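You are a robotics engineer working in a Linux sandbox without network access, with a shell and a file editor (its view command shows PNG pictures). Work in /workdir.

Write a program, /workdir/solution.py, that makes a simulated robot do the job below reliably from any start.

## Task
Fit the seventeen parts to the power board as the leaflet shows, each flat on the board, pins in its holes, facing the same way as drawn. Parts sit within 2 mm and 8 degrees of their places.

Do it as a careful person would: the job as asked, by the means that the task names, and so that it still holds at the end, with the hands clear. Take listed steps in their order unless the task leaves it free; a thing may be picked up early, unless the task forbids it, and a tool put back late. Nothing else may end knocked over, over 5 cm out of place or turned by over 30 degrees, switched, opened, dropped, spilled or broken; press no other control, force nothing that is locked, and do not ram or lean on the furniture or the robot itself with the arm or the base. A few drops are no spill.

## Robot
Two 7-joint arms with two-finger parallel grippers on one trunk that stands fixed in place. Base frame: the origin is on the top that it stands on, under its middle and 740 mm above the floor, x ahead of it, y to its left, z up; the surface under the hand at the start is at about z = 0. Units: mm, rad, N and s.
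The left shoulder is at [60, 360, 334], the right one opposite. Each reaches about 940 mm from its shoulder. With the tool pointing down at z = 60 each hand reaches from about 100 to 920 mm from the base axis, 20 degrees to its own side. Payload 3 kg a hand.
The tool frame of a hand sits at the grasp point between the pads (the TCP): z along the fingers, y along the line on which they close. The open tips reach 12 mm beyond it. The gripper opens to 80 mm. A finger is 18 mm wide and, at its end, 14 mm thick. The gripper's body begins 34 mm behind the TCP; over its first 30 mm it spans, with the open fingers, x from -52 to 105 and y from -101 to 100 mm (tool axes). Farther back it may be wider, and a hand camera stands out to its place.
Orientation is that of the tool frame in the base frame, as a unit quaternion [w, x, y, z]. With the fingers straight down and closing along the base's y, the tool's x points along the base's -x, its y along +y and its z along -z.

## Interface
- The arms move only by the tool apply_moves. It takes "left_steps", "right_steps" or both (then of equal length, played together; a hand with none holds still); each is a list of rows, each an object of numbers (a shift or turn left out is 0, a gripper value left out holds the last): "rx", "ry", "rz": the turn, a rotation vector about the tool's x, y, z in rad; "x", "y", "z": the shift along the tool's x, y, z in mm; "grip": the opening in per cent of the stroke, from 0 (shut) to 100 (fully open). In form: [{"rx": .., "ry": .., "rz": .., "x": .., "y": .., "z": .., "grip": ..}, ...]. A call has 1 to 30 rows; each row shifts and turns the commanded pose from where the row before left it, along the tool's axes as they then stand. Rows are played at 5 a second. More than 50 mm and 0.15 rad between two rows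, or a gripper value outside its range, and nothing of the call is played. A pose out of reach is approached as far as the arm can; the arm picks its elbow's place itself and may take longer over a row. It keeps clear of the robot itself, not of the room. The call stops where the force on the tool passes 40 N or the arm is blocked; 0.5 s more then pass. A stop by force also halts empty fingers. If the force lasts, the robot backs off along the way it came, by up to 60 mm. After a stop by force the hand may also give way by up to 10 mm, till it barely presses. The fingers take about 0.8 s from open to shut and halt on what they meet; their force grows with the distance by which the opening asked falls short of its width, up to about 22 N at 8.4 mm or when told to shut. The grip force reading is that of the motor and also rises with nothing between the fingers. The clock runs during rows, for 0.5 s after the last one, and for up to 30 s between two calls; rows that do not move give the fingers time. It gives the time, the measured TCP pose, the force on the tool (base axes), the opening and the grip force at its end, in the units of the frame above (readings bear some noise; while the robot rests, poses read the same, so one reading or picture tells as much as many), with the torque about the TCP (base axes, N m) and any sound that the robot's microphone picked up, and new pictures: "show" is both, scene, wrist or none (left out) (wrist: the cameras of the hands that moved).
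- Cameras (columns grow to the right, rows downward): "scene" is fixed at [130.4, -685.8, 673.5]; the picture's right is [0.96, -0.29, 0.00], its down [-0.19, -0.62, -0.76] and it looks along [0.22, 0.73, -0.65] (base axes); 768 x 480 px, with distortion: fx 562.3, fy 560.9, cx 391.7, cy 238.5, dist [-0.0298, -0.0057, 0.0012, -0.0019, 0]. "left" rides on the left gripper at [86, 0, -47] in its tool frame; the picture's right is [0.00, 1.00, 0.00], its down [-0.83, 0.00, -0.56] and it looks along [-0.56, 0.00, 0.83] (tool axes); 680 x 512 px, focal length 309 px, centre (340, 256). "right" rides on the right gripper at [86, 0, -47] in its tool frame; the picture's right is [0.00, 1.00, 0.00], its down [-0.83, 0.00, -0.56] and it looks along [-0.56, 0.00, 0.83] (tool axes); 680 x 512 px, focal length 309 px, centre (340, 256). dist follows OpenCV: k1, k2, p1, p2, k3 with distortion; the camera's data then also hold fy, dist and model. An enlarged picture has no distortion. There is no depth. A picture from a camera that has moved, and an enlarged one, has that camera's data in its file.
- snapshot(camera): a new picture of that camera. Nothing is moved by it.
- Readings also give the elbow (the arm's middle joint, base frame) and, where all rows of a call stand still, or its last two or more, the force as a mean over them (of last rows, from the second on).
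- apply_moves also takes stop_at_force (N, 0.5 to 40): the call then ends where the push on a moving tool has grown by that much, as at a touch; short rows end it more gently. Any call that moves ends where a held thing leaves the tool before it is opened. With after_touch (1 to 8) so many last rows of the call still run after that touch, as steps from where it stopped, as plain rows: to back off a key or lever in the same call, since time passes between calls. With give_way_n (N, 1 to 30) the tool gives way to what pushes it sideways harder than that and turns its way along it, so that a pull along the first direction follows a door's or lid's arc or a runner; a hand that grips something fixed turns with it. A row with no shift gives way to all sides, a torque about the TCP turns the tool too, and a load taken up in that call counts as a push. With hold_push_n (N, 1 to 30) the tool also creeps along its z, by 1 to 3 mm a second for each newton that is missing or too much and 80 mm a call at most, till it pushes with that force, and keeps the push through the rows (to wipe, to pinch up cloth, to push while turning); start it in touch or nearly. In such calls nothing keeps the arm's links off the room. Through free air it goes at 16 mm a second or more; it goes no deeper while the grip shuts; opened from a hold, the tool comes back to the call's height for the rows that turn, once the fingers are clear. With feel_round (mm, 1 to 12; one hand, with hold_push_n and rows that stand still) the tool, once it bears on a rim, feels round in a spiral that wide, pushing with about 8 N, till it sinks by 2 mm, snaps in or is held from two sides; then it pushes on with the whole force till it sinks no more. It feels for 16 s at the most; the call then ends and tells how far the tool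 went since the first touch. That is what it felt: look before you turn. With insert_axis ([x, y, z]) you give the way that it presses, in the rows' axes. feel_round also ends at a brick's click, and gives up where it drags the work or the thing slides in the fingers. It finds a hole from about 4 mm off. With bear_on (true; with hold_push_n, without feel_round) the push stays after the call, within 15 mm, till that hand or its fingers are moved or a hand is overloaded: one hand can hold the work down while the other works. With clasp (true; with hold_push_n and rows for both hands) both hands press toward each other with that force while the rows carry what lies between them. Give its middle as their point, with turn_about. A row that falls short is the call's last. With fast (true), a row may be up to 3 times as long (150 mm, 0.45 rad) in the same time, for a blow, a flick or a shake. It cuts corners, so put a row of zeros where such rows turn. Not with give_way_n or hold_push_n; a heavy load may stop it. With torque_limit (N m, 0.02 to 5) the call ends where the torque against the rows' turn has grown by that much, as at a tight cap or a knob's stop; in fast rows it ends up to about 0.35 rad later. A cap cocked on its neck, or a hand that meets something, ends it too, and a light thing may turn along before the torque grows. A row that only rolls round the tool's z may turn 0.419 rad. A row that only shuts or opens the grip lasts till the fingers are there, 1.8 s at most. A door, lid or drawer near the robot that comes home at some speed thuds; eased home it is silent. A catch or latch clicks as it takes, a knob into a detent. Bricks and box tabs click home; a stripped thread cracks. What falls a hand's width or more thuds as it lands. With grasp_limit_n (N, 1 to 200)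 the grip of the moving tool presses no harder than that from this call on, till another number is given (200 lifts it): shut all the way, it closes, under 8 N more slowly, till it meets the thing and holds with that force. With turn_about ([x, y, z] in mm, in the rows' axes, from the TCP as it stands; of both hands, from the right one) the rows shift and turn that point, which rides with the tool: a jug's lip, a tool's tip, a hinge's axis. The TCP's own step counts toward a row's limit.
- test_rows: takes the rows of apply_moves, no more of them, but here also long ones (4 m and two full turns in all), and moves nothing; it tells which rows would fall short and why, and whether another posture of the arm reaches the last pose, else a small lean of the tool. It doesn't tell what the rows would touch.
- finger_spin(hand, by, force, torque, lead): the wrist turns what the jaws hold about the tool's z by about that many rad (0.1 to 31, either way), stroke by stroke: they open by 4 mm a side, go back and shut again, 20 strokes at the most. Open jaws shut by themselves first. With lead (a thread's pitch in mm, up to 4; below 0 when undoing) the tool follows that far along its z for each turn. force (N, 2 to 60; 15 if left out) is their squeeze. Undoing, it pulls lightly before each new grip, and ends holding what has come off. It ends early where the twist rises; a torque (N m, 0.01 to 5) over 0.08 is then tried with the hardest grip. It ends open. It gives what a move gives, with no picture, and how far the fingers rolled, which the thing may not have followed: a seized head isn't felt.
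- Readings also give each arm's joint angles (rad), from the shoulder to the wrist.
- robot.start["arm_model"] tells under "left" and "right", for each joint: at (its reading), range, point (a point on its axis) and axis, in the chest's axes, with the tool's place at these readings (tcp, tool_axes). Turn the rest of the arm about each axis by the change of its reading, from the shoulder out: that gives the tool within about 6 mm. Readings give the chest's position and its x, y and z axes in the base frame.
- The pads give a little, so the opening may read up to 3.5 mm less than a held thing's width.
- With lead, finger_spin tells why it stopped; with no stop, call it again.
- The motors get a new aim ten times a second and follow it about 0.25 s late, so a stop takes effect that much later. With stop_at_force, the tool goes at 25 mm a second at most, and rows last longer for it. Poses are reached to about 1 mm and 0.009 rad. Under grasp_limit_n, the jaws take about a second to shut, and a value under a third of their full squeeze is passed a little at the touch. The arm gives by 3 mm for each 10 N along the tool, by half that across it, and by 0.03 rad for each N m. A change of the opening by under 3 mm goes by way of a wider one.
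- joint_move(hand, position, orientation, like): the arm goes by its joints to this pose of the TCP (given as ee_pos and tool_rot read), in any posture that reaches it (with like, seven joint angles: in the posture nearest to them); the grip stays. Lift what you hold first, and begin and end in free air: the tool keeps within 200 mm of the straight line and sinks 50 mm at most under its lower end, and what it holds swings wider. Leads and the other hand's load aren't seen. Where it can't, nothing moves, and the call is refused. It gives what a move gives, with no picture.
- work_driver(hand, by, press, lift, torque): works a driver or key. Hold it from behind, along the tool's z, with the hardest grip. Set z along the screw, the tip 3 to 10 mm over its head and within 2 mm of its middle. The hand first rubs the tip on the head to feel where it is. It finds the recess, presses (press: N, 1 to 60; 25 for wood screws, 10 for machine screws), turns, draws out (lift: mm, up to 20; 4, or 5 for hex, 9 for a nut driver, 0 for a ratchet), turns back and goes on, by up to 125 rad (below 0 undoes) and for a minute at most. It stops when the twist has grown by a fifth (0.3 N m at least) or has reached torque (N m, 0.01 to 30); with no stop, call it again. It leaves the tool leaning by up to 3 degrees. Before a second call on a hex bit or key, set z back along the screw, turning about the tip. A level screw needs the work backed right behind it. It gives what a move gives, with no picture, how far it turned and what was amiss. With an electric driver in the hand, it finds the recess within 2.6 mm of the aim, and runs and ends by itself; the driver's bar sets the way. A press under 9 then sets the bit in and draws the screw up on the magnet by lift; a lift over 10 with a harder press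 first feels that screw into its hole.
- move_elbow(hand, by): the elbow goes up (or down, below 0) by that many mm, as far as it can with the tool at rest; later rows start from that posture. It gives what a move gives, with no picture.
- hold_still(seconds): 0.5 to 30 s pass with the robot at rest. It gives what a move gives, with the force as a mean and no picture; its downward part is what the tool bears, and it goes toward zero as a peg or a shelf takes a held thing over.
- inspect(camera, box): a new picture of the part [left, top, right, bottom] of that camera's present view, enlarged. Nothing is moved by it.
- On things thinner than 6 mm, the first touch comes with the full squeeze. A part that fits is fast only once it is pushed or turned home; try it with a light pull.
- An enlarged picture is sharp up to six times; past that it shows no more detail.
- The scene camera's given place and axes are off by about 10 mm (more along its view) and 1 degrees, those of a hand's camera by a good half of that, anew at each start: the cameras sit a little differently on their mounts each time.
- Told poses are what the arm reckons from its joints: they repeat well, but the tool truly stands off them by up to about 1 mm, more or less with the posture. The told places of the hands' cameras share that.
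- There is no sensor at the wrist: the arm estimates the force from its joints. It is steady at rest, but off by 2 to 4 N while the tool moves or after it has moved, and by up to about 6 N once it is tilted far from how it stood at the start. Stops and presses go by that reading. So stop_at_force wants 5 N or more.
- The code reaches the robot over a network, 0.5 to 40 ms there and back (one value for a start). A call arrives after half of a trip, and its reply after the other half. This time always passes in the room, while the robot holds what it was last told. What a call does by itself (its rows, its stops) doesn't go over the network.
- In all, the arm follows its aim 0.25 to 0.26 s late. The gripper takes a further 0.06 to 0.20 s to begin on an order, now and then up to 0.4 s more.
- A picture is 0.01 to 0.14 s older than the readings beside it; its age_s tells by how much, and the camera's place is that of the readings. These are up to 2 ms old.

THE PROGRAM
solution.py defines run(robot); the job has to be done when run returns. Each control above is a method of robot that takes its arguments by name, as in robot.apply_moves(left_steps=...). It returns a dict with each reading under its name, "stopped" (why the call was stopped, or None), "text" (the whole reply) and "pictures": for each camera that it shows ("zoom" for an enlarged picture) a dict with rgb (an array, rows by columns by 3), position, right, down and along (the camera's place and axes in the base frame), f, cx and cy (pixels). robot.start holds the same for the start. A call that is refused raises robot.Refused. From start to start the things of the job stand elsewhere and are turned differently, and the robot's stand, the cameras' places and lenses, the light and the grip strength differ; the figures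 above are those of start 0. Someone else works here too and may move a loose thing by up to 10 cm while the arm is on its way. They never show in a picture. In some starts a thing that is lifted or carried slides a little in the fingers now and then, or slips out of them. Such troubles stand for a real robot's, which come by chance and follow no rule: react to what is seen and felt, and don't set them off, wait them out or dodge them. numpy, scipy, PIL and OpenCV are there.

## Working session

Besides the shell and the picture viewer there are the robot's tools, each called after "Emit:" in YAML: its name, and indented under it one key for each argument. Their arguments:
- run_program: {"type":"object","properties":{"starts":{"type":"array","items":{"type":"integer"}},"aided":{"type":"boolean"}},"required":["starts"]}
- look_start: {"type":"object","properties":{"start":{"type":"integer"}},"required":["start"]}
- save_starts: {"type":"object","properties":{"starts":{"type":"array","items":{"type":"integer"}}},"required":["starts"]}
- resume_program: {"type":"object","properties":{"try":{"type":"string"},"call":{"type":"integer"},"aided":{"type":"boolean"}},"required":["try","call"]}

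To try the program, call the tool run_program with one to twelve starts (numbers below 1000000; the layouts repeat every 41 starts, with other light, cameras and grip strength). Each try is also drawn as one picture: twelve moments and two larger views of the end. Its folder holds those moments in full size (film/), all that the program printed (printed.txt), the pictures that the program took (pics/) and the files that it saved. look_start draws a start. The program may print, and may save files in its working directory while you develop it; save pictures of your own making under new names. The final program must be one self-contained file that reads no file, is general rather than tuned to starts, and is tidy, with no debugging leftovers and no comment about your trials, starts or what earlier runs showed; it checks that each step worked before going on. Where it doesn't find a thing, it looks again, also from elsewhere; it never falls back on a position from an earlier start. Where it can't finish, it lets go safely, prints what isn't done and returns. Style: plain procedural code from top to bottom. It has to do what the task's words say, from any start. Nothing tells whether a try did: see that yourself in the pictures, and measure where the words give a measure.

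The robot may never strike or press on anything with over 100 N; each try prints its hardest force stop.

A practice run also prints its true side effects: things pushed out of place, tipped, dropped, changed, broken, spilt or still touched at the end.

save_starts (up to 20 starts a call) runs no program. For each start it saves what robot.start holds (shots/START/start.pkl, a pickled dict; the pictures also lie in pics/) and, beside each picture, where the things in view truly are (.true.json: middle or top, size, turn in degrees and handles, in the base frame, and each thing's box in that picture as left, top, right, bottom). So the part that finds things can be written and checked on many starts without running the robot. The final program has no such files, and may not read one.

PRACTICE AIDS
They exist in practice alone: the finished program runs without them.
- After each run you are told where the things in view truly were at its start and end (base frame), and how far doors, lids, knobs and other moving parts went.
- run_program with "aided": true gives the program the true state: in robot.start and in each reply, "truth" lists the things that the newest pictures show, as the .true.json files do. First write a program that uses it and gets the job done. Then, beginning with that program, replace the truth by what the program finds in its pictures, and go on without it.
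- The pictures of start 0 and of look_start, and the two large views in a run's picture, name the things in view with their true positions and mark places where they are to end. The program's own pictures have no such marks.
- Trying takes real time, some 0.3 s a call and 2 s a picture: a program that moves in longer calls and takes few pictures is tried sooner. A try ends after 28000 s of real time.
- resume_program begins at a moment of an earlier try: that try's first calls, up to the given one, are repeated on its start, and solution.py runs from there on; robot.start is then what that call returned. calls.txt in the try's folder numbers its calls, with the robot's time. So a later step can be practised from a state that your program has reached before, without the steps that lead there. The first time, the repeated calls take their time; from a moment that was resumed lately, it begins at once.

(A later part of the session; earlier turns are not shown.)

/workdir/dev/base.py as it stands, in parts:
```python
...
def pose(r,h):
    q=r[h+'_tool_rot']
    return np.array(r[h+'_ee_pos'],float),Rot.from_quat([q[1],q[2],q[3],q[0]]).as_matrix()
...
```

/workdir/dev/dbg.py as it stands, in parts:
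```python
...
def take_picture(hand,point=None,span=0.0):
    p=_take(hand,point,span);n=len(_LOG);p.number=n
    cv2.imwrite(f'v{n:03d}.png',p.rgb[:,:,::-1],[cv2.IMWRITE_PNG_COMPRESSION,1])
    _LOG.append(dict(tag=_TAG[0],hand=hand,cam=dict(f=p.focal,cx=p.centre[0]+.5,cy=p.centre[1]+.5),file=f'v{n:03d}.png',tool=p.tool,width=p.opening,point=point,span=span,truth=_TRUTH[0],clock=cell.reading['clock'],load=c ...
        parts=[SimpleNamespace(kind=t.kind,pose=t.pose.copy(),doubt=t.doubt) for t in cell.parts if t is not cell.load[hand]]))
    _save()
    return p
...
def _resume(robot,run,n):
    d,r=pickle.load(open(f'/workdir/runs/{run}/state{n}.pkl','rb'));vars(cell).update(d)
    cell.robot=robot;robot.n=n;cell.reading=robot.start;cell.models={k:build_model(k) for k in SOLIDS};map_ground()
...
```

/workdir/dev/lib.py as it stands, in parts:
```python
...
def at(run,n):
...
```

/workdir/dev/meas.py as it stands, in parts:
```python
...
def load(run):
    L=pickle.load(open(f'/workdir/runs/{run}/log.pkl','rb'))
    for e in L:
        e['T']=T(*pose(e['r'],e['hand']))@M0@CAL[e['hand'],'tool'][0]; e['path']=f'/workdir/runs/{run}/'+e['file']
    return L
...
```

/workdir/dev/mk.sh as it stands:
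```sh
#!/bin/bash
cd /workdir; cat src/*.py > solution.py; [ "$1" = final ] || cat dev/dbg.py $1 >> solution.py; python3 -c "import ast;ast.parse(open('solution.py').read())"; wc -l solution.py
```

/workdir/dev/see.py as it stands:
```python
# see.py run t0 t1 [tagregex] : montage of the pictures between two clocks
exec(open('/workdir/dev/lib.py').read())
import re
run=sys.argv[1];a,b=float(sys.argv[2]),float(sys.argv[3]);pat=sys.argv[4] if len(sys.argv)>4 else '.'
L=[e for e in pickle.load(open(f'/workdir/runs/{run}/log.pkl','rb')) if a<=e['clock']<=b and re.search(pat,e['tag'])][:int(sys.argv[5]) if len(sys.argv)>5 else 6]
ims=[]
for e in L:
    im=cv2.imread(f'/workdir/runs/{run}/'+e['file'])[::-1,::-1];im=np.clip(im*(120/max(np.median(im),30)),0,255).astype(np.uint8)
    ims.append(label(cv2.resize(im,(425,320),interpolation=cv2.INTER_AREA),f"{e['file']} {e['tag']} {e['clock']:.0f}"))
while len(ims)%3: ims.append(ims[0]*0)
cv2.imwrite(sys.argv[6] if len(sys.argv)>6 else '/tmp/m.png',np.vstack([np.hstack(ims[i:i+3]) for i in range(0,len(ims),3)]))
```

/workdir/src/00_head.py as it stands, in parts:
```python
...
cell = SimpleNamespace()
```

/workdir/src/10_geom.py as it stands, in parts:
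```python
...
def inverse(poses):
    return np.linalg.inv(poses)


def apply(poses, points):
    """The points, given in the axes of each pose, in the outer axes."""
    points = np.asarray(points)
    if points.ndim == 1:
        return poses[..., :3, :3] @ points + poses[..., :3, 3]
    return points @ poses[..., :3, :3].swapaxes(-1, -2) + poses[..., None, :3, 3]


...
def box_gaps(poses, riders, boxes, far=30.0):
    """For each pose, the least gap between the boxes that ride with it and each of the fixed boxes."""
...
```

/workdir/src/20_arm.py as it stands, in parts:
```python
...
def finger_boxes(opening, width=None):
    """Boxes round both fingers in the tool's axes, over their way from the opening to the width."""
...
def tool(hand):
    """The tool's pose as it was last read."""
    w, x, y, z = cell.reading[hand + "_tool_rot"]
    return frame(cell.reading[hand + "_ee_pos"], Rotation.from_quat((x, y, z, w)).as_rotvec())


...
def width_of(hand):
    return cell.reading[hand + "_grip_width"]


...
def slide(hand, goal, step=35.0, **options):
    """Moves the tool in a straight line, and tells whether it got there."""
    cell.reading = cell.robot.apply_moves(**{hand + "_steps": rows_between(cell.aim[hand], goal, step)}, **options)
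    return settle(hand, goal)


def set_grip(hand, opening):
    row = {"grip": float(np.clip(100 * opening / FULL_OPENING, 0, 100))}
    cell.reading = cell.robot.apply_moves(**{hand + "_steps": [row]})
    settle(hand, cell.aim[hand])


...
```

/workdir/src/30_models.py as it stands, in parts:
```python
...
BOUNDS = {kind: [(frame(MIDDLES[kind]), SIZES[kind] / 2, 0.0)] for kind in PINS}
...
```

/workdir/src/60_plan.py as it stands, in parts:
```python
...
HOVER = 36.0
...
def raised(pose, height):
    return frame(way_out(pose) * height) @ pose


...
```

```bash
cd /workdir && cat src/30_models.py | sed -n 1,170p; cat dev/lib.py; ls runs/037_start39 | grep -v "^v" | head -80; cat dev/dbg.py
```

```text
# ---------------------------------------------------------------- what the things look like

def holes_for(places):
    return np.array([(x + dx, y + dy, 0.0) for kind, x, y in places for dx, dy in PINS[kind]]).reshape(-1, 3)


def block(paint, xs, ys, zs):
    """A box-shaped solid; a single number stands for a width about the middle."""
    return paint, grid(*[(-span / 2, span / 2) if np.isscalar(span) else span for span in (xs, ys, zs)])


def drum(paint, rings, centre=(0, 0), angles=np.arange(0, 360, 15)):
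    """An upright round solid through rings given as radius and height."""
    return paint, np.array([(centre[0] + radius * np.cos(angle), centre[1] + radius * np.sin(angle), height)
                            for radius, height in rings for angle in np.radians(angles)])


def ring_piece(paint, first, last, half_depth, half_width):
    """The piece of the choke's upright ring between two angles from its top."""
    section = drum(paint, [(1, 0)], angles=np.arange(0, 360, 30))[1] * (half_depth, half_width, 0) + (7.6, 0, 0)
    ends = frame((0, 0, 14.25)) @ spin(1, np.radians([first - 90, last - 90]))
    return paint, apply(ends, section).reshape(-1, 3)


def cushion(paint, width, depth, zs, rim):
    """A box-shaped solid with its edges taken off."""
    inner = (width - 2 * rim, depth - 2 * rim, (zs[0] + rim, zs[1] - rim))
    spans = [(width, *inner[1:]), (inner[0], depth, inner[2]), (*inner[:2], zs)]
    return paint, np.vstack([block(paint, *span)[1] for span in spans])


LEAFLET_LEAN = spin(1, 31 * DEGREE)
LEAFLET_DRAWINGS = [(90, 190, 202, 247), (-22, 67, 197, 250), (-202, -122, 205, 242), (70, 157, 97, 137),
                    (-42, 67, 105, 157), (-155, -75, 100, 137), (70, 157, 8, 32), (-45, 45, 32, 70),
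                    (-186, -85, 18, 79)]
SOLIDS = {
    "buzzer": [drum("black", [(8.5, 0), (8.5, 11.9)]), drum("any", [(1.6, 10), (1.6, 11.95)])],
    "white socket": [block("ivory", 22, 9.8, (0, 12.8)), block("dim ivory", 20.2, 8, (11, 12.85))],
    "red socket": [block("red", 14, 9.8, (0, 12.8)), block("dim red", 12.2, 8, (11, 12.85))],
    "terminal block": [block("green", 22.8, 12.9, (0, 17))]
    + [block("black", (x - 2.3, x + 2.3), (-6.5, -4), (2.9, 9.4)) for x in (-7.5, 0, 7.5)]
    + [drum("metal", [(2.7, 15), (2.7, 17.05)], (x, 0), np.arange(0, 360, 30)) for x in (-7.5, 0, 7.5)],
    "relay": [block("black", 15.5, 28.7, (0, 16.8)), block("white", 15.2, (9.6, 14.1), (15, 16.85)),
              block("print", 13, (-11, 7), (15, 16.85))],
    "choke": [block("cream", 22, 15.8, (0, 2.7))]
    + [ring_piece("enamel", first, first + 32, 2.8, 2.8) for first in (-32, 0, 148, 180)]
    + [ring_piece("copper", side + first, side + first + 31, 4.0, 6.5)
       for side in (0, 180) for first in (31, 60, 89, 118)],
    "film capacitor": [block("yellow", 11.3, 25.8, (0, 20.9))],
    "transformer": [block("black", 30.9, 23.7, (0, 6.6)), block("black", 34.7, 11.9, (6.6, 31.4)),
                    cushion("yellow", 22.3, 25.4, (9, 28.3), 1.2), drum("dot", [(2.3, 25), (2.3, 28.4)], (-6, 10.2))],
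    "can capacitor": [drum("blue", [(10.2, 0), (11, 1.1), (11, 30.6), (10, 32)]),
                      drum("metal", [(8.7, 30), (8.7, 32.05)]),
                      drum("stripe", [(11.08, 4.9), (11.08, 30.7), (10.1, 32.1), (6.4, 4.9), (6.4, 32.1)],
                           angles=np.linspace(-119, -61, 5))],
    "heat sink": [block("metal", 34, 2.8, (0, 37.8)), block("black", 10, (-5.5, 0), (6, 15))]
    + [block("metal", (x - 0.65, x + 0.65), 13.7, (0, 37.8)) for x in (-16.9, -12.75, -8.6, 8.6, 12.75, 16.9)],
    "board": [block("black", 280, 156, (-24, -8)), block("board", 236, 144, (-12, 0))],
    "pad": [block("metal", 166, 159, (-18, -8)), block("foam", 160, 153, (-13, 0))],
    "leaflet": [(paint, apply(LEAFLET_LEAN, corners)) for paint, corners in [block("paper", (0, 1), 424, (3, 305))]
                + [block("drawing", (-0.2, 0.5), span[:2], span[2:]) for span in LEAFLET_DRAWINGS]],
}
TELLING_PAINTS = {"pin": 2.5, "dot": 3.0, "white": 2.0, "stripe": 2.0}
ROUND_KINDS = ("buzzer", "can capacitor")
POLAR_KINDS = ("terminal block", "relay", "transformer", "can capacitor", "heat sink")
SIZES = {kind: np.ptp(np.vstack([corners for _, corners in SOLIDS[kind]]), axis=0) for kind in SOLIDS}
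MIDDLES = {kind: np.array([0, 0, SIZES[kind][2] / 2 * (kind in PINS)]) for kind in SOLIDS}

# Boxes that the hands keep out of, in each thing's own axes.
BOUNDS = {kind: [(frame(MIDDLES[kind]), SIZES[kind] / 2, 0.0)] for kind in PINS}
BOUNDS["board"] = [box((-140, 140), (-78, 78), (-24, -8)), box((-125, 125), (-72, 72), (-12, 0))]
BOUNDS["board"] += [box((side * 108, side * 125), (-72, 72), (0, 2)) for side in (1, -1)]
BOUNDS["board"] += [box((x - 2.5, x + 2.5), (y - 2.5, y + 2.5), (-8, -4.2), margin=2.5)
                    for x, y in grid((-132, 132), (-68, 68))]
BOUNDS["pad"] = [box((-83, 83), (-79.5, 79.5), (-18, -8)), box((-80, 80), (-76.5, 76.5), (-18, 0))]
BOUNDS["leaflet"] = [box((0, 3), (-212, 212), (0, 305), LEAFLET_LEAN), box((0, 190), (-212, 212), (0, 2))]

# For each paint: the hue and how far it strays (degrees), then the ranges of saturation and of brightness.
PAINTS = {
    "any": (0, 180, 0.0, 1.0, 0.0, 99.0), "pin": (0, 180, 0.0, 1.0, 0.0, 99.0),
    "table": (0, 180, 0.0, 0.07, 0.62, 1.2), "foam": (352, 12, 0.2, 0.48, 0.6, 2.5),
    "board": (152, 12, 0.3, 1.0, 0.5, 1.6), "paper": (0, 180, 0.0, 0.25, 0.8, 3.0),
    "drawing": (140, 25, 0.22, 1.0, 0.15, 2.0), "metal": (0, 180, 0.0, 0.25, 0.1, 9.0),
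    "black": (0, 180, 0.0, 0.3, 0.0, 0.85), "print": (0, 180, 0.0, 0.25, 0.0, 9.0),
    "white": (0, 180, 0.0, 0.2, 1.15, 9.0), "ivory": (42, 36, 0.11, 0.22, 0.8, 9.0),
    "cream": (35, 22, 0.14, 0.35, 0.45, 9.0), "red": (3, 10, 0.55, 1.0, 0.5, 9.0),
    "dot": (3, 10, 0.55, 1.0, 0.5, 9.0), "green": (116, 20, 0.34, 1.0, 0.4, 9.0),
    "yellow": (44, 8, 0.48, 1.0, 0.5, 9.0), "blue": (224, 14, 0.36, 1.0, 0.3, 9.0),
    "dim ivory": (42, 60, 0.06, 0.35, 0.2, 9.0), "dim red": (3, 12, 0.5, 1.0, 0.05, 1.4),
    "copper": (22, 13, 0.4, 1.0, 0.12, 9.0), "enamel": (132, 25, 0.28, 1.0, 0.12, 9.0),
    "stripe": (0, 180, 0.0, 0.2, 0.8, 9.0),
}
PAINT_NAMES = list(PAINTS)
PAINT_WORTH = np.float32([{"any": 0, "pin": 0, "metal": 0.15, "print": 0.5}.get(name, 1) for name in PAINTS])
GROUND_BRIGHTNESS = {"table": 1.0, "foam": 1.75, "board": 0.95}


def sphere_points(count):
    """Directions spread evenly over the sphere."""
    height, angle = (np.arange(count) + 0.5) * 2 / count - 1, np.arange(count) * np.pi * (3 - 5 ** 0.5)
    return np.c_[np.sqrt(1 - height ** 2) * np.cos(angle), np.sqrt(1 - height ** 2) * np.sin(angle), height]


DIRECTIONS = sphere_points(400)


def build_model(kind):
    """Points spread over the faces and along the edges of a thing's solids, and the planes that bound them."""
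    pins = [drum("pin", [(0.55, 1), (0.55, -3.3), (0.1, -PIN_LENGTH)], pin, np.arange(0, 360, 45))
            for pin in PINS.get(kind, [])]
    spacing = 0.6 if kind in PINS else 4.0
    planes, faces, edges = [], [], []
    for paint, corners in SOLIDS[kind] + pins:
        hull, weight = ConvexHull(corners), TELLING_PAINTS.get(paint, 1)
        planes.append(np.unique(hull.equations.round(5), axis=0))
        triangles, normals = corners[hull.simplices], hull.equations[:, :3]
        sides = triangles[:, 1:] - triangles[:, :1]
        areas = np.cumsum(length(np.cross(sides[:, 0], sides[:, 1])) / 2)
        chosen = np.searchsorted(areas, np.arange(spacing ** 2, areas[-1], 3 * spacing ** 2 / weight))
        shares = np.outer(np.arange(len(chosen)), (0.7548777, 0.5698403)) % 1
        shares = np.where(shares.sum(1, keepdims=True) > 1, 1 - shares, shares)
        points = triangles[chosen, 0] + np.einsum("ni,nij->nj", shares, sides[chosen])
        faces.append(np.c_[points, normals[chosen], np.full(len(chosen), PAINT_NAMES.index(paint))])
        for (one, corner), two in np.ndenumerate(hull.neighbors):
            bend = normals[one] @ normals[two]
            if one < two and {"drawing": 1, "print": 1, "stripe": 0.5}.get(paint, -1) < bend < 0.9999:
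                start, end = np.delete(triangles[one], corner, 0)
                count = round(length(end - start) * weight / spacing)
                edges += [np.r_[start + (end - start) * (index + 0.5) / count, unit(end - start), normals[one],
                                normals[two], bend < 0.6] for index in range(count)]
    body = np.vstack([corners for _, corners in SOLIDS[kind]])
    edges = np.array(edges)
    body = np.vstack([body[ConvexHull(body).vertices], edges[edges[:, 2] >= 0][::len(edges) // 70 + 1, :3]])
    return SimpleNamespace(planes=np.vstack(planes), starts=np.cumsum([0] + [len(own) for own in planes[:-1]]),
                           faces=np.vstack(faces), edges=edges, body=body, spacing=spacing, sketches={},
                           tips=np.reshape([(*pin, -PIN_LENGTH) for pin in PINS.get(kind, [])], (-1, 3)))


def in_sight(model, points, eye):
    """Which of the points no solid of the model hides from the eye."""
    rates = unit(eye - points) @ model.planes[:, :3].T + 1e-9
    reach = -(points @ model.planes[:, :3].T + model.planes[:, 3] + 0.02) / rates
    enter = np.maximum.reduceat(np.where(rates < 0, reach, 0), model.starts, 1)
    leave = np.minimum.reduceat(np.where(rates > 0, reach, np.inf), model.starts, 1)
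    return (np.maximum(enter, 0) >= leave).all(1)


def outline(model, eye):
    """The edge points that show from the eye, each with its direction."""
    toward = eye - model.edges[:, :3]
    one, two = (model.edges[:, 6:9] * toward).sum(1) > 0, (model.edges[:, 9:12] * toward).sum(1) > 0
    edges = model.edges[(one != two) | (one & (model.edges[:, 12] > 0)), :6]
    return edges[in_sight(model, edges[:, :3], eye)]


def sketch(model, eye, count):
    """So many points on the edges and on the faces that show from the eye, with their whole length and area."""
    edges = outline(model, eye)
    faces = model.faces[((eye - model.faces[:, :3]) * model.faces[:, 3:6]).sum(1) > 0]
    faces = faces[in_sight(model, faces[:, :3], eye)]
    lengths = np.cumsum(length(np.cross(edges[:, 3:6], unit(eye - edges[:, :3])))) * model.spacing
    # A face that is seen at a glancing angle mirrors what is behind it, so its paint counts for little.
    facing = np.maximum((faces[:, 3:6] * unit(eye - faces[:, :3])).sum(1) - 0.25, 0)
    areas = np.cumsum(facing) * 4.5 * model.spacing ** 2
    shares = (np.arange(count) + 0.5) / count
    edges = edges[np.searchsorted(lengths, shares * lengths[-1])]
    faces = faces[np.searchsorted(areas, shares * areas[-1])]
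    return np.c_[edges, faces[:, :3], faces[:, 6], np.tile((lengths[-1], areas[-1]), (count, 1))].astype(np.float32).T


import glob,sys,os,pickle,time,json
os.environ.setdefault('OMP_NUM_THREADS','1');os.environ.setdefault('OPENBLAS_NUM_THREADS','1')
for _f in sorted(glob.glob('/workdir/src/*.py')): exec(compile(open(_f).read(),_f,'exec'))
cv2.setNumThreads(1)
sys.path.insert(0,'/workdir/dev')
from mont import mont
np.set_printoptions(suppress=True,precision=2,linewidth=170)
def init():
    cell.wall=610;cell.barred={h:[] for h in HANDS};cell.refuted=[];cell.tried=[];cell.fixtures=[];cell.parts=[];cell.unknown=[];cell.load={h:None for h in HANDS}
    cell.mounts={h:CAMERA_MOUNT for h in HANDS};cell.tints={h:np.ones(3)*100 for h in HANDS}
    if not hasattr(cell,'models'): cell.models={k:build_model(k) for k in SOLIDS}
    cell.random=np.random.default_rng(0);map_ground()
def loadpics(run):
    out=[]
    for e in pickle.load(open(f'/workdir/runs/{run}/log.pkl','rb')):
        if e['hand'] not in HANDS: continue
        if 'r' in e: cell.reading=e['r'];e['tool']=tool(e['hand']);e['width']=width_of(e['hand'])
        c=e['cam']
        out.append(SimpleNamespace(hand=e['hand'],tool=e['tool'],opening=e['width'],focal=c['f'],centre=np.array([c['cx'],c['cy']])-.5,rgb=cv2.imread(f'/workdir/runs/{run}/'+e['file'])[:,:,::-1].copy(),tag=e['tag'],file=e['file'],e=e))
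    return out
def overlay(pic,things,point=None,reach=32,size=340,color=(255,0,255),bright=1.0):
    im=np.clip(pic.rgb[:,:,::-1]*bright,0,255).astype(np.uint8).copy();z=1;lo=np.zeros(2)
    if point is not None:
        s=pic.focal/apply(inverse(camera_of(pic)),point)[2];z=size/(2*reach*s);lo=pixels(pic,point)-reach*s
        im=cv2.warpAffine(im,np.array([[z,0,-lo[0]*z],[0,z,-lo[1]*z]]),(size,size),flags=cv2.INTER_CUBIC)
    for t in things:
        e=outline(cell.models[t.kind],apply(inverse(t.pose),camera_of(pic)[:3,3]))
        uv=np.round((pixels(pic,apply(t.pose,e[:,:3]))-lo)*z).astype(int)
        ok=(uv>=0).all(1)&(uv[:,0]<im.shape[1])&(uv[:,1]<im.shape[0]);im[uv[ok,1],uv[ok,0]]=color
    return im[::-1,::-1].copy()
def desc(t):
    c=apply(t.pose,[0,0,(SIZES[t.kind][2]-4.5)/2*(t.kind in PINS)])
    return f"{t.kind[:8]:8s} {np.round(c,1)} yaw {np.degrees(np.arctan2(t.pose[1,0],t.pose[0,0])):.1f} tilt {np.degrees(np.arccos(np.clip(t.pose[2,2],-1,1))):.1f}"+(f" s {t.score:.0f} q {t.quality:.2f} lead {t.lead:.0f}" if hasattr(t,'lead') else '')
def label(im,s):
    cv2.putText(im,s,(3,12),0,0.4,(0,255,255),1);return im
NAME={'heat sink':'heat sink','transformer':'transformer','striped relay':'relay','terminal block':'terminal block','can capacitor':'can capacitor','ring choke':'choke','film capacitor':'film capacitor','round buzzer':'buzzer','wide white socket':'white socket','small red socket':'red socket'}
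RUNS={s:f'{"009" if s in(4,9,11) else "010"}_start{s}' for s in range(12)}
def loadrun(run):
    init()
    for k,v in pickle.load(open(f'/workdir/runs/{run}/cell.pkl','rb')).items(): setattr(cell,k,v)
    if not hasattr(cell.fixtures[0],'holes'):
        cell.fixtures[0].holes=holes_for(PLACES)
        for p in cell.fixtures[1:3]: p.pose=p.pose@frame((0,0,18),(0,0,-np.pi/2));p.holes=np.zeros((0,3))
        cell.boards={h:SimpleNamespace(kind='board',pose=b,holes=holes_for(PLACES)) for h,b in cell.boards.items()}
    cell.unknown=cell.unknown[:1];map_ground();return loadpics(run)
def errs(f,t):
    c=apply(f.pose,[0,0,(SIZES[f.kind][2]-4.5)/2]);d=c-t['centre']
    tilt=np.degrees(np.arccos(np.clip(f.pose[2,2],-1,1)))-t.get('tilt',0)
    per=360 if f.kind in POLAR_KINDS else 180
    y=(np.degrees(np.arctan2(f.pose[1,0],f.pose[0,0]))-t['yaw']+per/2)%per-per/2
    return d,tilt,(0 if f.kind=='buzzer' or abs(f.pose[2,0])>.9 else y)
def fake():
    cell.reading={'clock':0}
    for h in HANDS:
        T=links(h,PARKED)[6];x,y,z,w=Rotation.from_matrix(T[:3,:3]).as_quat()
        cell.reading.update({h+'_joint angles':PARKED,h+'_ee_pos':T[:3,3],h+'_tool_rot':[w,x,y,z],h+'_grip_width':80})
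def loadstate(run,n):
    init();d,r=pickle.load(open(f'/workdir/runs/{run}/state{n}.pkl','rb'));vars(cell).update(d);cell.reading=r;map_ground()
    for t in cell.parts: t.laid=t.laid if isinstance(t.laid,list) else [t.pose[2,:3]]*int(t.laid)
_s=open('/workdir/dev/dbg.py').read();exec(_s[_s.index('def pdesc'):].split('\n#--')[0])
def near(p): return min(cell.parts,key=lambda t:length(middle_of(t)[:2]-p[:2]))
def at(run,n):
    "picture n of a run with the known things of that moment"
    if getattr(at,'run',None)!=run:
        init()
        for k,v in pickle.load(open(f'/workdir/runs/{run}/cell.pkl','rb')).items(): setattr(cell,k,v)
        at.run=run;at.L=pickle.load(open(f'/workdir/runs/{run}/log.pkl','rb'));map_ground()
    e=at.L[n];c=e['cam'];cell.parts=list(e['parts'])
    if any(np.abs(f.pose-p).max()>.01 for f,p in zip(cell.fixtures,e['fixtures'])):
        for f,p in zip(cell.fixtures,e['fixtures']): f.pose=p
        map_ground()
    return SimpleNamespace(hand=e['hand'],tool=e['tool'],opening=e['width'],focal=c['f'],centre=np.array([c['cx'],c['cy']])-.5,rgb=cv2.imread(f'/workdir/runs/{run}/'+e['file'])[:,:,::-1].copy(),tag=e['tag'],e=e)
def fit_pad_holes(pad, pictures):
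    """Finds which kit's holes a pad has and just where they lie, from the picture that shows it best."""
    picture = min(pictures, key=lambda picture: length(pixels(picture, pad.pose[:3, 3]) - (340, 256)))
    kits = [SimpleNamespace(kind="pad", pose=pad.pose, holes=holes_for(kit)) for kit in KITS]
    poses, counts = zip(*[fit_holes(picture, kit, (3, 3, 0.1, 1e-4, 1e-4, 0.03)) for kit in kits])
    if max(counts) > 5:
        pad.pose, pad.holes = poses[np.argmax(counts)], kits[np.argmax(counts)].holes

calls.txt
cell.pkl
dbg.txt
film
film.png
log.pkl
pics
printed.txt
solution.py
state1031.pkl
state1060.pkl
state1098.pkl
state1150.pkl
state116.pkl
state1195.pkl
state153.pkl
state187.pkl
state226.pkl
state255.pkl
state305.pkl
state346.pkl
state374.pkl
state415.pkl
state443.pkl
state483.pkl
state521.pkl
state558.pkl
state589.pkl
state617.pkl
state656.pkl
state684.pkl
state740.pkl
state778.pkl
state803.pkl
state848.pkl
state879.pkl
state906.pkl
state960.pkl
state997.pkl
stops.txt

# ---- development layer
import pickle, time, os
np.set_printoptions(suppress=True, precision=1, linewidth=170)
cv2.setNumThreads(1)
class _Stop(BaseException): pass
_MOUNT={};_LIMIT=[3000];_LOG=[];_TAG=['x'];_TRUTH=[[]]
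def dbg(*a):
    with open('dbg.txt','a') as f: print(f"[{cell.reading['clock']:.0f}|{time.process_time():.0f}|{len(_LOG)}]",*a,file=f)
_take=take_picture
def take_picture(hand,point=None,span=0.0):
    p=_take(hand,point,span);n=len(_LOG);p.number=n
    cv2.imwrite(f'v{n:03d}.png',p.rgb[:,:,::-1],[cv2.IMWRITE_PNG_COMPRESSION,1])
    _LOG.append(dict(tag=_TAG[0],hand=hand,cam=dict(f=p.focal,cx=p.centre[0]+.5,cy=p.centre[1]+.5),file=f'v{n:03d}.png',tool=p.tool,width=p.opening,point=point,span=span,truth=_TRUTH[0],clock=cell.reading['clock'],load=cell.load[hand] and (cell.load[hand].kind,cell.load[hand].in_hand.copy()),fixtures=[t.pose.copy() for t in cell.fixtures],
        parts=[SimpleNamespace(kind=t.kind,pose=t.pose.copy(),doubt=t.doubt) for t in cell.parts if t is not cell.load[hand]]))
    _save()
    return p
def _save():
    pickle.dump(_LOG,open('log.pkl','wb'))
    pickle.dump({k:getattr(cell,k) for k in('mounts','tints','boards','fixtures','wall','unknown')},open('cell.pkl','wb'))
class _Spy:
    def __init__(s,r): s.r=r;s.Refused=r.Refused;s.start=r.start;s.n=0
    def __getattr__(s,name):
        def f(**k):
            s.n+=1
            if cell.reading['clock']>_LIMIT[0]: raise _Stop()
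            try: r=getattr(s.r,name)(**k)
            except s.Refused as e:
                dbg('REFUSED',s.n,name,str(e)[:60],k.get('hand'),'hand' in k and np.round(joints_of(k['hand']),2).tolist(),np.round(k.get('like',0),2).tolist(),np.round(k.get('position',0)).tolist());raise
            if r.get('truth'): _TRUTH[0]=r['truth']
            if r.get('stopped') and ('stop_at_force' not in k or '40' in str(r['stopped'])) and 'feel_round' not in k: dbg('STOPPED',s.n,name,str(r['stopped'])[:200])
            if r.get('stopped'):
                with open('stops.txt','a') as f_: print(s.n,round(r['clock']),_TAG[0],r['stopped'],r.get('left_contact_force'),r.get('right_contact_force'),[l for l in r['text'].split('\n') if l.startswith('stops so')],file=f_)
            return r
        return f
_settle=settle
def settle(hand,goal):
    ok=_settle(hand,goal)
    if not ok and not cell.reading['stopped']: dbg('SHORT',cell.robot.n,hand,np.round(apart(tool(hand),goal),2).tolist(),goal[:3,3],np.round(joints_of(hand),2).tolist(),[l[:200] for l in cell.reading['text'].split('\n') if not l.startswith(('left','right','chest','clock','stops so'))])
    return ok
def pdesc(p):
    if p is None: return 'None'
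    k=p.way.held@p.grasp;t=np.degrees(np.arctan2(p.grasp[2,0],-p.grasp[2,2]))
    return f"{p.target.plate.kind.upper() if p.target else 'lay%d'%moves_left(p.rest.up[2])} c{p.cost:.1f} w{p.way.width:.0f}/{p.way.span:.0f} t{np.degrees(np.arcsin(k[2,0])):.0f},{np.degrees(np.arcsin(k[2,1])):.0f}"+(f">{t+np.degrees(p.lean):.0f} l{np.degrees(p.lean):.0f}" if p.target else f">{np.degrees(p.rest.tilt):.0f}")
#--
def _d(t,pose=None):
    pose=t.pose if pose is None else pose
    return f"{t.kind[:6]}{apply(pose,MIDDLES[t.kind]).round().astype(int).tolist()}t{np.degrees(np.arccos(np.clip(pose[2,2],-1,1))):.0f}y{np.degrees(np.arctan2(pose[1,0],pose[0,0])):.0f}"
def _delta(kind,a,b): return np.r_[apply(a,MIDDLES[kind])-apply(b,MIDDLES[kind]),np.degrees(turn_of(a@inverse(b)))].round(1).tolist()
def _wrap(name,after,before=None):
    f=globals()[name]
    def g(*a,**k):
        old=_TAG[0];_TAG[0]=name;pre=before(*a) if before else None
        r=f(*a,**k);_TAG[0]=old
        m=after(r,pre,*a)
        if m is not None: dbg(name,m)
        return r
    globals()[name]=g
_FIT=[None];_Q=[]
_wrap('fit_part',lambda r,p,*a:_FIT.__setitem__(0,r))
_wrap('quality_of',lambda r,p,*a:_Q.append(round(float(r),2)))
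_wrap('survey',lambda r,p:f"{len(cell.parts)} missing {[k for k in PINS if missing(k)]} weak {[(_d(t),round(float(t.quality),2)) for t in cell.parts if t.quality<.3]}")
_wrap('look_again',lambda r,p,pt,*a:f"{pt.round()} {len(cell.parts)} new {[_d(t) for t in cell.parts if not any(t is o for o in p)]}",lambda *a:list(cell.parts))
_wrap('examine',lambda r,p,h,t:f"{r} {h[0]} {_d(t)} q{_FIT[0].quality:.2f} l{_FIT[0].lead:.0f} moved {np.round(mismatch(t.kind,t.pose,p)*np.array([1,57.3])).tolist()} {_err(t.kind,t.pose)}",lambda h,t:t.pose.copy())
_wrap('pick_up',lambda r,p,h,t,pl:f"{r} #{p} {pdesc(pl)} q{_Q} w{width_of(h)}",lambda *a:(_Q.clear(),cell.robot.n)[1])
_NAME={'heat sink':'heat sink','transformer':'transformer','striped relay':'relay','terminal block':'terminal block','can capacitor':'can capacitor','ring choke':'choke','film capacitor':'film capacitor','round buzzer':'buzzer','wide white socket':'white socket','small red socket':'red socket'}
def _err(kind,pose):
    c=apply(pose,[0,0,(SIZES[kind][2]-4.5)/2]);T=[t for t in _TRUTH[0] if _NAME.get(t['name'])==kind and 'centre' in t]
    if not T: return ''
    t=min(T,key=lambda t:length(c-t['centre']));per=360 if kind in POLAR_KINDS else 180
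    return f"ERR{(c-t['centre']).round(1).tolist()}t{np.degrees(np.arccos(np.clip(pose[2,2],-1,1)))-t.get('tilt',0):.0f}y{(np.degrees(np.arctan2(pose[1,0],pose[0,0]))-t.get('yaw',0)+per/2)%per-per/2:.0f}"
_wrap('measure_hold',lambda r,p,h:f"{_Q} {_delta(cell.load[h].kind,cell.load[h].in_hand,p)} {_err(cell.load[h].kind,tool(h)@cell.load[h].in_hand)}",lambda h:(_Q.clear(),cell.load[h].in_hand.copy())[1])
_wrap('fit_holes',lambda r,p,pic,pl,sl:f"{r[1]} {(r[0]-pl.pose)[:3,3]}" if sl[0]==1 else None)
_wrap('plan_end',lambda r,p,h,pl:pdesc(r))
_wrap('touch_down',lambda r,p,h,g,*a:f"{(tool(h)-g)[:3,3]} F{cell.reading[h+'_contact_force']} {'stop' if 'the force' in str(cell.reading['stopped']) else cell.reading['stopped'] or ''}" if cell.reading['stopped'] or a==(1,) else None)
_wrap('feel_for_holes',lambda r,p,h:f"{(tool(h)-p)[:3,3]} F{cell.reading[h+'_contact_force']} {str(cell.reading['stopped'] or '')[30:70]}",lambda h:tool(h))
_wrap('press_home',lambda r,p,h,pl,s:f"{(tool(h)-p)[:3,3]} F{cell.reading[h+'_contact_force']} w{width_of(h)}",lambda h,*a:tool(h))
_wrap('set_down',lambda r,p,h,pl:f"{r} {_d(p)}",lambda h,pl:cell.load[h])
_wrap('pried',lambda r,p,t,T,w:f'lift {r[1]:.1f} a{np.degrees(apart(T,r[0])[1]):.0f}' if _TAG[0]=='lift_out' else None)
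_wrap('find_pad',lambda r,p,h,pad:f"{h[0]} {pad.pose[1,3]:.0f} {_delta('pad',pad.pose,p)}" if apart(pad.pose,p)[0]>4 else 'LOST' if apart(pad.pose,p)[0]==0 else None,lambda h,pad:pad.pose.copy())
_wrap('holes_seen',lambda r,p,h,pad:pad and r)
_wrap('lift_out',lambda r,p,*a:None if r else 'FAILED')
_wrap('check_board',lambda r,p,s:f'{17-len(open_places())}')
_wrap('insert',lambda r,p,h,pl:'FAILED' if r is None else None)
_wrap('low_way',lambda r,p,h,e:'NONE' if r is None else None)
def _state(part,place):
    d={k:v for k,v in vars(cell).items() if k not in('robot','models','ground','reading')}
    for t in cell.parts: t.views=[]
    pickle.dump((d,cell.reading|{'pictures':{}}),open(f'state{cell.robot.n}.pkl','wb'));dbg('-- move',cell.robot.n,_d(part))
_wrap('move_part',lambda r,p,t,pl:None if r else 'NO PLAN',_state)
_wrap('is_seated',lambda r,p,k,s,v:f"{r} {k[:6]} {np.mean([quality_of(k,polish(k,s,[w],(.5,.5,.1,.02,.02,.02)),[w]) for w in v]):.2f} {_err(k,s)}")
_wrap('fill',lambda r,p,pl:f"==== {r} {pl}" if p else None,lambda pl:pl in open_places())
_wrap('find_skew',lambda r,p,h,t:f"{np.degrees(t).round()} {_delta(cell.load[h].kind,cell.load[h].in_hand,p)}",lambda h,t:cell.load[h].in_hand.copy())
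_wrap('find_way',lambda r,p,h,e:None if r is not None else f"NONE {h} {np.round(joints_of(h),2).tolist()} {np.round(e,2).tolist()} {tool(h)[:3,3]} {links(h,e)[6,:3,3]}")
_wrap('calibrate',lambda r,p,h,g:f"{r} {h} {(inverse(CAMERA_MOUNT)@cell.mounts[h])[:3,3]} {cell.boards[h].pose[:3,3]}")
_run=run
def run(robot):
    try: _run(_Spy(robot))
    except _Stop: print('limit')
    print(round(cell.reading['clock']),round(time.process_time()),len(_LOG))

def _resume(robot,run,n):
    d,r=pickle.load(open(f'/workdir/runs/{run}/state{n}.pkl','rb'));vars(cell).update(d)
    cell.robot=robot;robot.n=n;cell.reading=robot.start;cell.models={k:build_model(k) for k in SOLIDS};map_ground()
def _near(*p): return min(cell.parts,key=lambda t:length(middle_of(t)[:2]-p))
_wrap('plan_drag',lambda r,p,h,t:r and f"{h} {r[0][:3,3]} {r[0][:3,2]*10} {r[1]}")
_wrap('drag',lambda r,p,t:f"{r}")
```

```bash
cd /workdir && python3 - <<'E'
import cv2,numpy as np
ims=[cv2.imread(f'runs/037_start39/v{n}.png')[::-1,::-1] for n in (224,225)]
ims=[np.clip(im*(110/np.median(im)),0,255).astype(np.uint8) for im in ims]
print([i.shape for i in ims])
cv2.imwrite('/tmp/m.png',np.hstack([cv2.resize(i,(680,512)) for i in ims]))
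E
```

```text
[(512, 680, 3), (512, 680, 3)]
```

View /tmp/m.png

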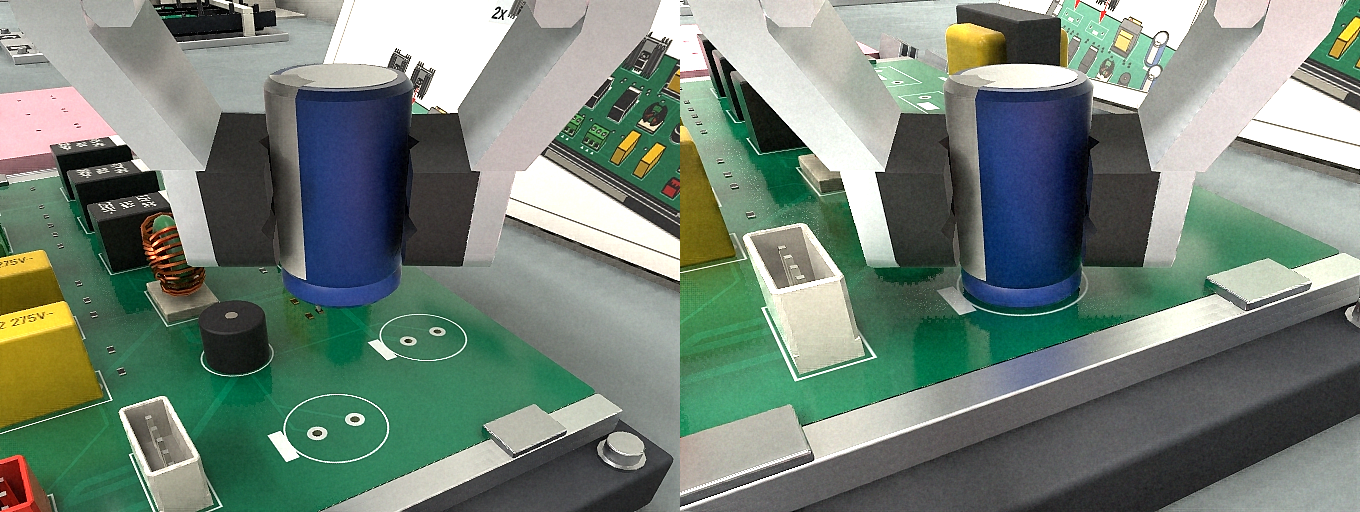

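```bash
cd /workdir && cat > /tmp/t.py <<'E'
exec(open('/workdir/dev/lib.py').read())
for n in (224,225,226):
    p=at('037_start39',n);B=cell.fixtures[0].pose
    T=inverse(B)@p.tool
    print(n,p.opening,T[:3,3],T[:3,:3].T.round(2).tolist())
    s=[t for t in cell.parts if t.kind=='white socket'][0]
    print('  socket',(inverse(B)@s.pose)[:3,3],s.doubt)
    bx=[(s.pose@a,b,c+s.doubt) for a,b,c in BOUNDS[s.kind]]
    if n==225:
        for o in (21,26,28,30,33,36): print('   ',o,[box_gaps(raised(p.tool,h)[None],finger_boxes(o),bx).min().round(1) for h in (0,3,6,9,12,20)])
E
python3 /tmp/t.py; grep -n "def raised" -A8 src/*.py; grep -n "def box_gaps" -B1 -A22 src/10_geom.py
```

```text
224 20.9 [101.67   7.55  55.09] [[0.85, -0.49, -0.19], [-0.5, -0.87, -0.0], [-0.17, 0.1, -0.98]]
  socket [ 94.78 -29.04   0.12] 0.5
225 20.9 [100.66   6.55  19.49] [[0.85, -0.49, -0.19], [-0.5, -0.87, 0.0], [-0.16, 0.09, -0.98]]
  socket [ 94.78 -29.04   0.12] 0.5
    21 [np.float64(4.7), np.float64(5.0), np.float64(5.3), np.float64(5.8), np.float64(7.3), np.float64(13.9)]
    26 [np.float64(2.6), np.float64(2.8), np.float64(3.1), np.float64(3.8), np.float64(5.8), np.float64(13.1)]
    28 [np.float64(1.7), np.float64(2.0), np.float64(2.3), np.float64(3.0), np.float64(5.3), np.float64(12.9)]
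    30 [np.float64(0.8), np.float64(1.1), np.float64(1.4), np.float64(2.4), np.float64(5.0), np.float64(12.7)]
    33 [np.float64(-0.5), np.float64(-0.2), np.float64(0.1), np.float64(1.6), np.float64(4.6), np.float64(12.6)]
    36 [np.float64(-1.8), np.float64(-1.5), np.float64(-1.2), np.float64(1.6), np.float64(4.6), np.float64(12.6)]
226 27.8 [99.17  6.35 56.09] [[0.85, -0.49, -0.18], [-0.5, -0.87, -0.0], [-0.16, 0.09, -0.98]]
  socket [ 94.78 -29.04   0.12] 0.5
src/60_plan.py:45:def raised(pose, height):
src/60_plan.py-46-    return frame(way_out(pose) * height) @ pose
src/60_plan.py-47-
src/60_plan.py-48-
src/60_plan.py-49-def crowding(poses, opening, width, boxes):
src/60_plan.py-50-    """A cost for how near the hand comes to the boxes in each pose; infinite where it would touch."""
src/60_plan.py-51-    riders = hand_boxes(opening, width)
src/60_plan.py-52-    fingers, body = box_gaps(poses, riders[:6], boxes, 4.0), box_gaps(poses, riders[6:], boxes, 9.0)
src/60_plan.py-53-    costs = 0.06 * ((4 - fingers) ** 2).sum(1) + 0.025 * ((9 - body) ** 2).sum(1)
71-
72:def box_gaps(poses, riders, boxes, far=30.0):
73-    """For each pose, the least gap between the boxes that ride with it and each of the fixed boxes."""
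74-    own, own_halves, own_margins = stacked(riders)
75-    fixed, halves, margins = stacked(boxes)
76-    moved = poses[:, None] @ own
77-    rough = point_gaps(moved[..., :3, 3].reshape(-1, 3), boxes).reshape(len(poses), len(riders), len(boxes))
78-    at, rider, other = np.nonzero(rough - (length(own_halves) + own_margins)[:, None] < far)
79-    relative = inverse(fixed)[other] @ moved[at, rider]
80-    spans = halves[other] + np.einsum("nij,nj->ni", np.abs(relative[:, :3, :3]), own_halves[rider])
81-    near = (np.abs(relative[:, :3, 3]) - spans).max(1) - margins[other] - own_margins[rider] < far
82-    at, rider, other, relative = at[near], rider[near], other[near], relative[near]
83-    turned = relative[:, :3, :3].swapaxes(1, 2)
84-    plain = np.broadcast_to(np.eye(3), turned.shape)
85-    crossed = unit(np.cross(plain[:, :, None], turned[:, None]).reshape(-1, 9, 3) + 1e-7)
86-    nearest = centres = relative[:, :3, 3]
87-    for _ in range(3):
88-        facing = np.clip(nearest, -halves[other], halves[other])
89-        inside = np.clip(np.einsum("nij,nj->ni", turned, facing - centres), -own_halves[rider], own_halves[rider])
90-        nearest = centres + np.einsum("nji,nj->ni", turned, inside)
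91-    axes = np.concatenate([plain, turned, crossed, unit(nearest - facing + 1e-7)[:, None]], 1)
92-    spans = np.abs(axes) @ halves[other, :, None] + np.abs(axes @ relative[:, :3, :3]) @ own_halves[rider, :, None]
93-    parted = (np.abs(axes @ relative[:, :3, 3:]) - spans).max((1, 2), initial=-np.inf)
94-    gaps = np.full((len(poses), len(boxes)), far)
```

```bash
cd /workdir && cat > /tmp/x.py <<'E'
def _run(robot):
    _resume(robot,'037_start39',997)
    h='right';cell.aim[h]=tool(h)
    B=cell.fixtures[0].pose;pt=apply(B,(95,-20,10))
    def shot(s):
        take_picture(h,pt,70);print(s,(inverse(B)@tool(h))[:3,3],width_of(h),cell.reading[h+'_contact_force'])
    shot('start')
    pose=tool(h)
    set_grip(h,27.9);shot('open')
    slide(h,raised(pose,4),9);shot('up4')
    slide(h,raised(pose,HOVER),9);shot('up')
E
dev/mk.sh /tmp/x.py; grep "move 997" -A3 runs/037_start39/dbg.txt | cut -c1-200; python3 - <<'E'
import pickle
L=pickle.load(open('/workdir/runs/037_start39/log.pkl','rb'));print(L[225]['hand'])
E
```

```text
2353 solution.py
[1239|136|219] -- move 997 can ca[409, -184, 19]t27y15
[1247|139|221] examine True r can ca[409, -184, 19]t27y18 q0.67 l41 moved [0.0, 3.0] 
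[1259|139|222] pick_up True #1004 BOARD c4.8 w22/22 t15,-9>-11 l0 q[0.75] w20.9
[1259|140|223] measure_hold [] [-0.0, 0.3, 0.2, 0.8, -0.2, 3.9] 
right
```

Emit:
resume_program:
  try: "037_start39"
  call: 1028

```text
start 39: the program ran to its end; ended at 1281 s after 7 calls; force stops 0; side effects: none; picture: runs/041_start39/film.png
truly, at the start (base frame, mm): heat sink middle [196.0, -3.0, 7.0], turned -93.0 degrees; heat sink middle [385.0, 81.0, 25.0], turned 145.0 degrees; transformer middle [218.0, 95.0, 20.0], turned -147.0 degrees; striped relay middle [412.0, 307.0, 11.0], turned -136.0 degrees; striped relay middle [218.0, 172.0, 8.0], turned -11.0 degrees; striped relay middle [416.0, 262.0, 15.0], turned -89.0 degrees; terminal block middle [449.0, 214.0, 7.0], turned -1.0 degrees; terminal block middle [266.0, 83.0, 12.0], turned 174.0 degrees; can capacitor middle [426.0, -268.0, 11.0], turned -91.0 degrees; can capacitor middle [410.0, -183.0, 17.0], turned 15.0 degrees; ring choke middle [392.0, -437.0, 15.0], turned 4.0 degrees; film capacitor middle [474.0, -359.0, 6.0], turned 142.0 degrees; film capacitor middle [410.0, -82.0, 6.0], turned 66.0 degrees; round buzzer middle [314.0, -442.0, 8.0], turned 68.0 degrees; wide white socket middle [280.0, -463.0, 9.0], turned 43.0 degrees; small red socket middle [310.0, -240.0, 5.0], turned -17.0 degrees
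truly, at the end (base frame, mm): heat sink middle [196.0, -3.0, 7.0], turned -93.0 degrees; heat sink middle [409.0, 89.0, 13.0], turned 175.0 degrees; transformer middle [361.0, -102.0, 37.0], turned -90.0 degrees; striped relay middle [312.0, 12.0, 30.0], turned -90.0 degrees; striped relay middle [312.0, -26.0, 30.0], turned -90.0 degrees; striped relay middle [312.0, -64.0, 30.0], turned -90.0 degrees; terminal block middle [263.0, -26.0, 30.0], turned -90.0 degrees; terminal block middle [263.0, 12.0, 30.0], turned -90.0 degrees; terminal block middle [263.0, -64.0, 30.0], turned -90.0 degrees; can capacitor middle [426.0, -268.0, 11.0], turned -91.0 degrees; can capacitor middle [324.0, -177.0, 38.0], turned -89.0 degrees; ring choke middle [312.0, -102.0, 35.0], turned 89.0 degrees; film capacitor middle [267.0, -134.0, 32.0], turned -90.0 degrees; film capacitor middle [267.0, -102.0, 32.0], turned -90.0 degrees; round buzzer middle [315.0, -138.0, 28.0], turned 91.0 degrees; wide white socket middle [268.0, -175.0, 33.0], turned -90.0 degrees
start [100.3   6.7  19.8] 20.9 [-2.0, 1.4, 1.4]
open [99.6  6.1 19.6] 27.8 [-1.3, 4.7, 0.0]
up4 [99.5  7.  23.7] 27.8 [-2.5, 3.3, 0.7]
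up [99.7  7.2 56.3] 27.8 [-1.0, 2.2, -0.2]
1281 2 4
```

```bash
cd /workdir && python3 dev/see.py 041_start39 0 3000; cat runs/041_start39/stops.txt
```

```text
cat: runs/041_start39/stops.txt: No such file or directory
```

View /tmp/m.png

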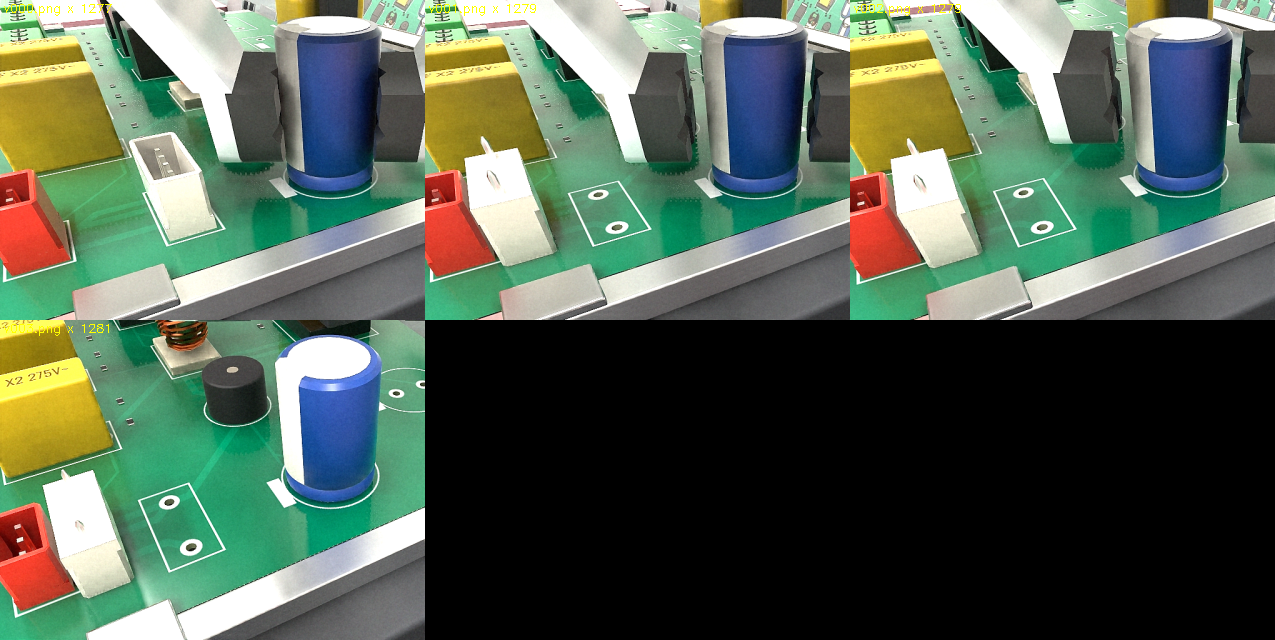

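```bash
cd /workdir && cat > /tmp/x.py <<'E'
def _run(robot):
    _resume(robot,'037_start39',997)
    h='right';cell.aim[h]=tool(h)
    B=cell.fixtures[0].pose;pt=apply(B,(95,-20,10))
    def shot(s):
        take_picture(h,pt,50);print(s,(inverse(B)@tool(h))[:3,3],width_of(h),cell.reading[h+'_contact_force'],cell.reading['clock'],[l for l in cell.reading['text'].split('\n') if not l.startswith(('left','right','chest','clock'))])
    shot('start')
    def ramp(ws):
        cell.reading=robot.apply_moves(right_steps=[{'grip':w/0.8} for w in ws])
    ramp([14,17.5,21,24.4,27.9]);shot('ramp')
    ramp([31]);shot('31')
    ramp([34.1]);shot('34')
E
dev/mk.sh /tmp/x.py
```

```text
2354 solution.py
```

Emit:
resume_program:
  try: "037_start39"
  call: 1028

```text
start 39: the program ran to its end; ended at 1282 s after 7 calls; force stops 0; side effects: none; picture: runs/042_start39/film.png
truly, at the start (base frame, mm): heat sink middle [196.0, -3.0, 7.0], turned -93.0 degrees; heat sink middle [385.0, 81.0, 25.0], turned 145.0 degrees; transformer middle [218.0, 95.0, 20.0], turned -147.0 degrees; striped relay middle [412.0, 307.0, 11.0], turned -136.0 degrees; striped relay middle [218.0, 172.0, 8.0], turned -11.0 degrees; striped relay middle [416.0, 262.0, 15.0], turned -89.0 degrees; terminal block middle [449.0, 214.0, 7.0], turned -1.0 degrees; terminal block middle [266.0, 83.0, 12.0], turned 174.0 degrees; can capacitor middle [426.0, -268.0, 11.0], turned -91.0 degrees; can capacitor middle [410.0, -183.0, 17.0], turned 15.0 degrees; ring choke middle [392.0, -437.0, 15.0], turned 4.0 degrees; film capacitor middle [474.0, -359.0, 6.0], turned 142.0 degrees; film capacitor middle [410.0, -82.0, 6.0], turned 66.0 degrees; round buzzer middle [314.0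, -442.0, 8.0], turned 68.0 degrees; wide white socket middle [280.0, -463.0, 9.0], turned 43.0 degrees; small red socket middle [310.0, -240.0, 5.0], turned -17.0 degrees
truly, at the end (base frame, mm): heat sink middle [196.0, -3.0, 7.0], turned -93.0 degrees; heat sink middle [409.0, 89.0, 13.0], turned 175.0 degrees; transformer middle [361.0, -102.0, 37.0], turned -90.0 degrees; striped relay middle [312.0, -26.0, 30.0], turned -90.0 degrees; striped relay middle [312.0, -64.0, 30.0], turned -90.0 degrees; terminal block middle [263.0, -26.0, 30.0], turned -90.0 degrees; terminal block middle [263.0, 12.0, 30.0], turned -90.0 degrees; terminal block middle [263.0, -64.0, 30.0], turned -90.0 degrees; can capacitor middle [324.0, -177.0, 38.0], turned -89.0 degrees; ring choke middle [312.0, -102.0, 35.0], turned 89.0 degrees; film capacitor middle [267.0, -134.0, 32.0], turned -90.0 degrees; film capacitor middle [267.0, -102.0, 32.0], turned -90.0 degrees; round buzzer middle [315.0, -138.0, 28.0], turned 91.0 degrees; wide white socket middle [286.0, -175.0, 28.0], turned -90.0 degrees; small red socket middle [257.0, -175.0, 28.0], turned -90.0 degrees; pink kitting pad middle [326.0, -340.0, 9.0], turned -90.0 degrees
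start [100.3   6.7  19.8] 20.9 [-2.0, 1.4, 1.4] 1276.9 []
ramp [99.7  6.7 19.8] 27.6 [-1.6, 3.5, 0.0] 1279.4 []
31 [99.8  6.7 19.7] 30.6 [-1.7, 3.8, 0.0] 1280.7 []
34 [99.7  6.7 19.7] 33.6 [-1.4, 3.8, -0.3] 1282.0 []
1282 1 4
```

```bash
cd /workdir && python3 dev/see.py 042_start39 0 3000
```

```text
(no output)
```

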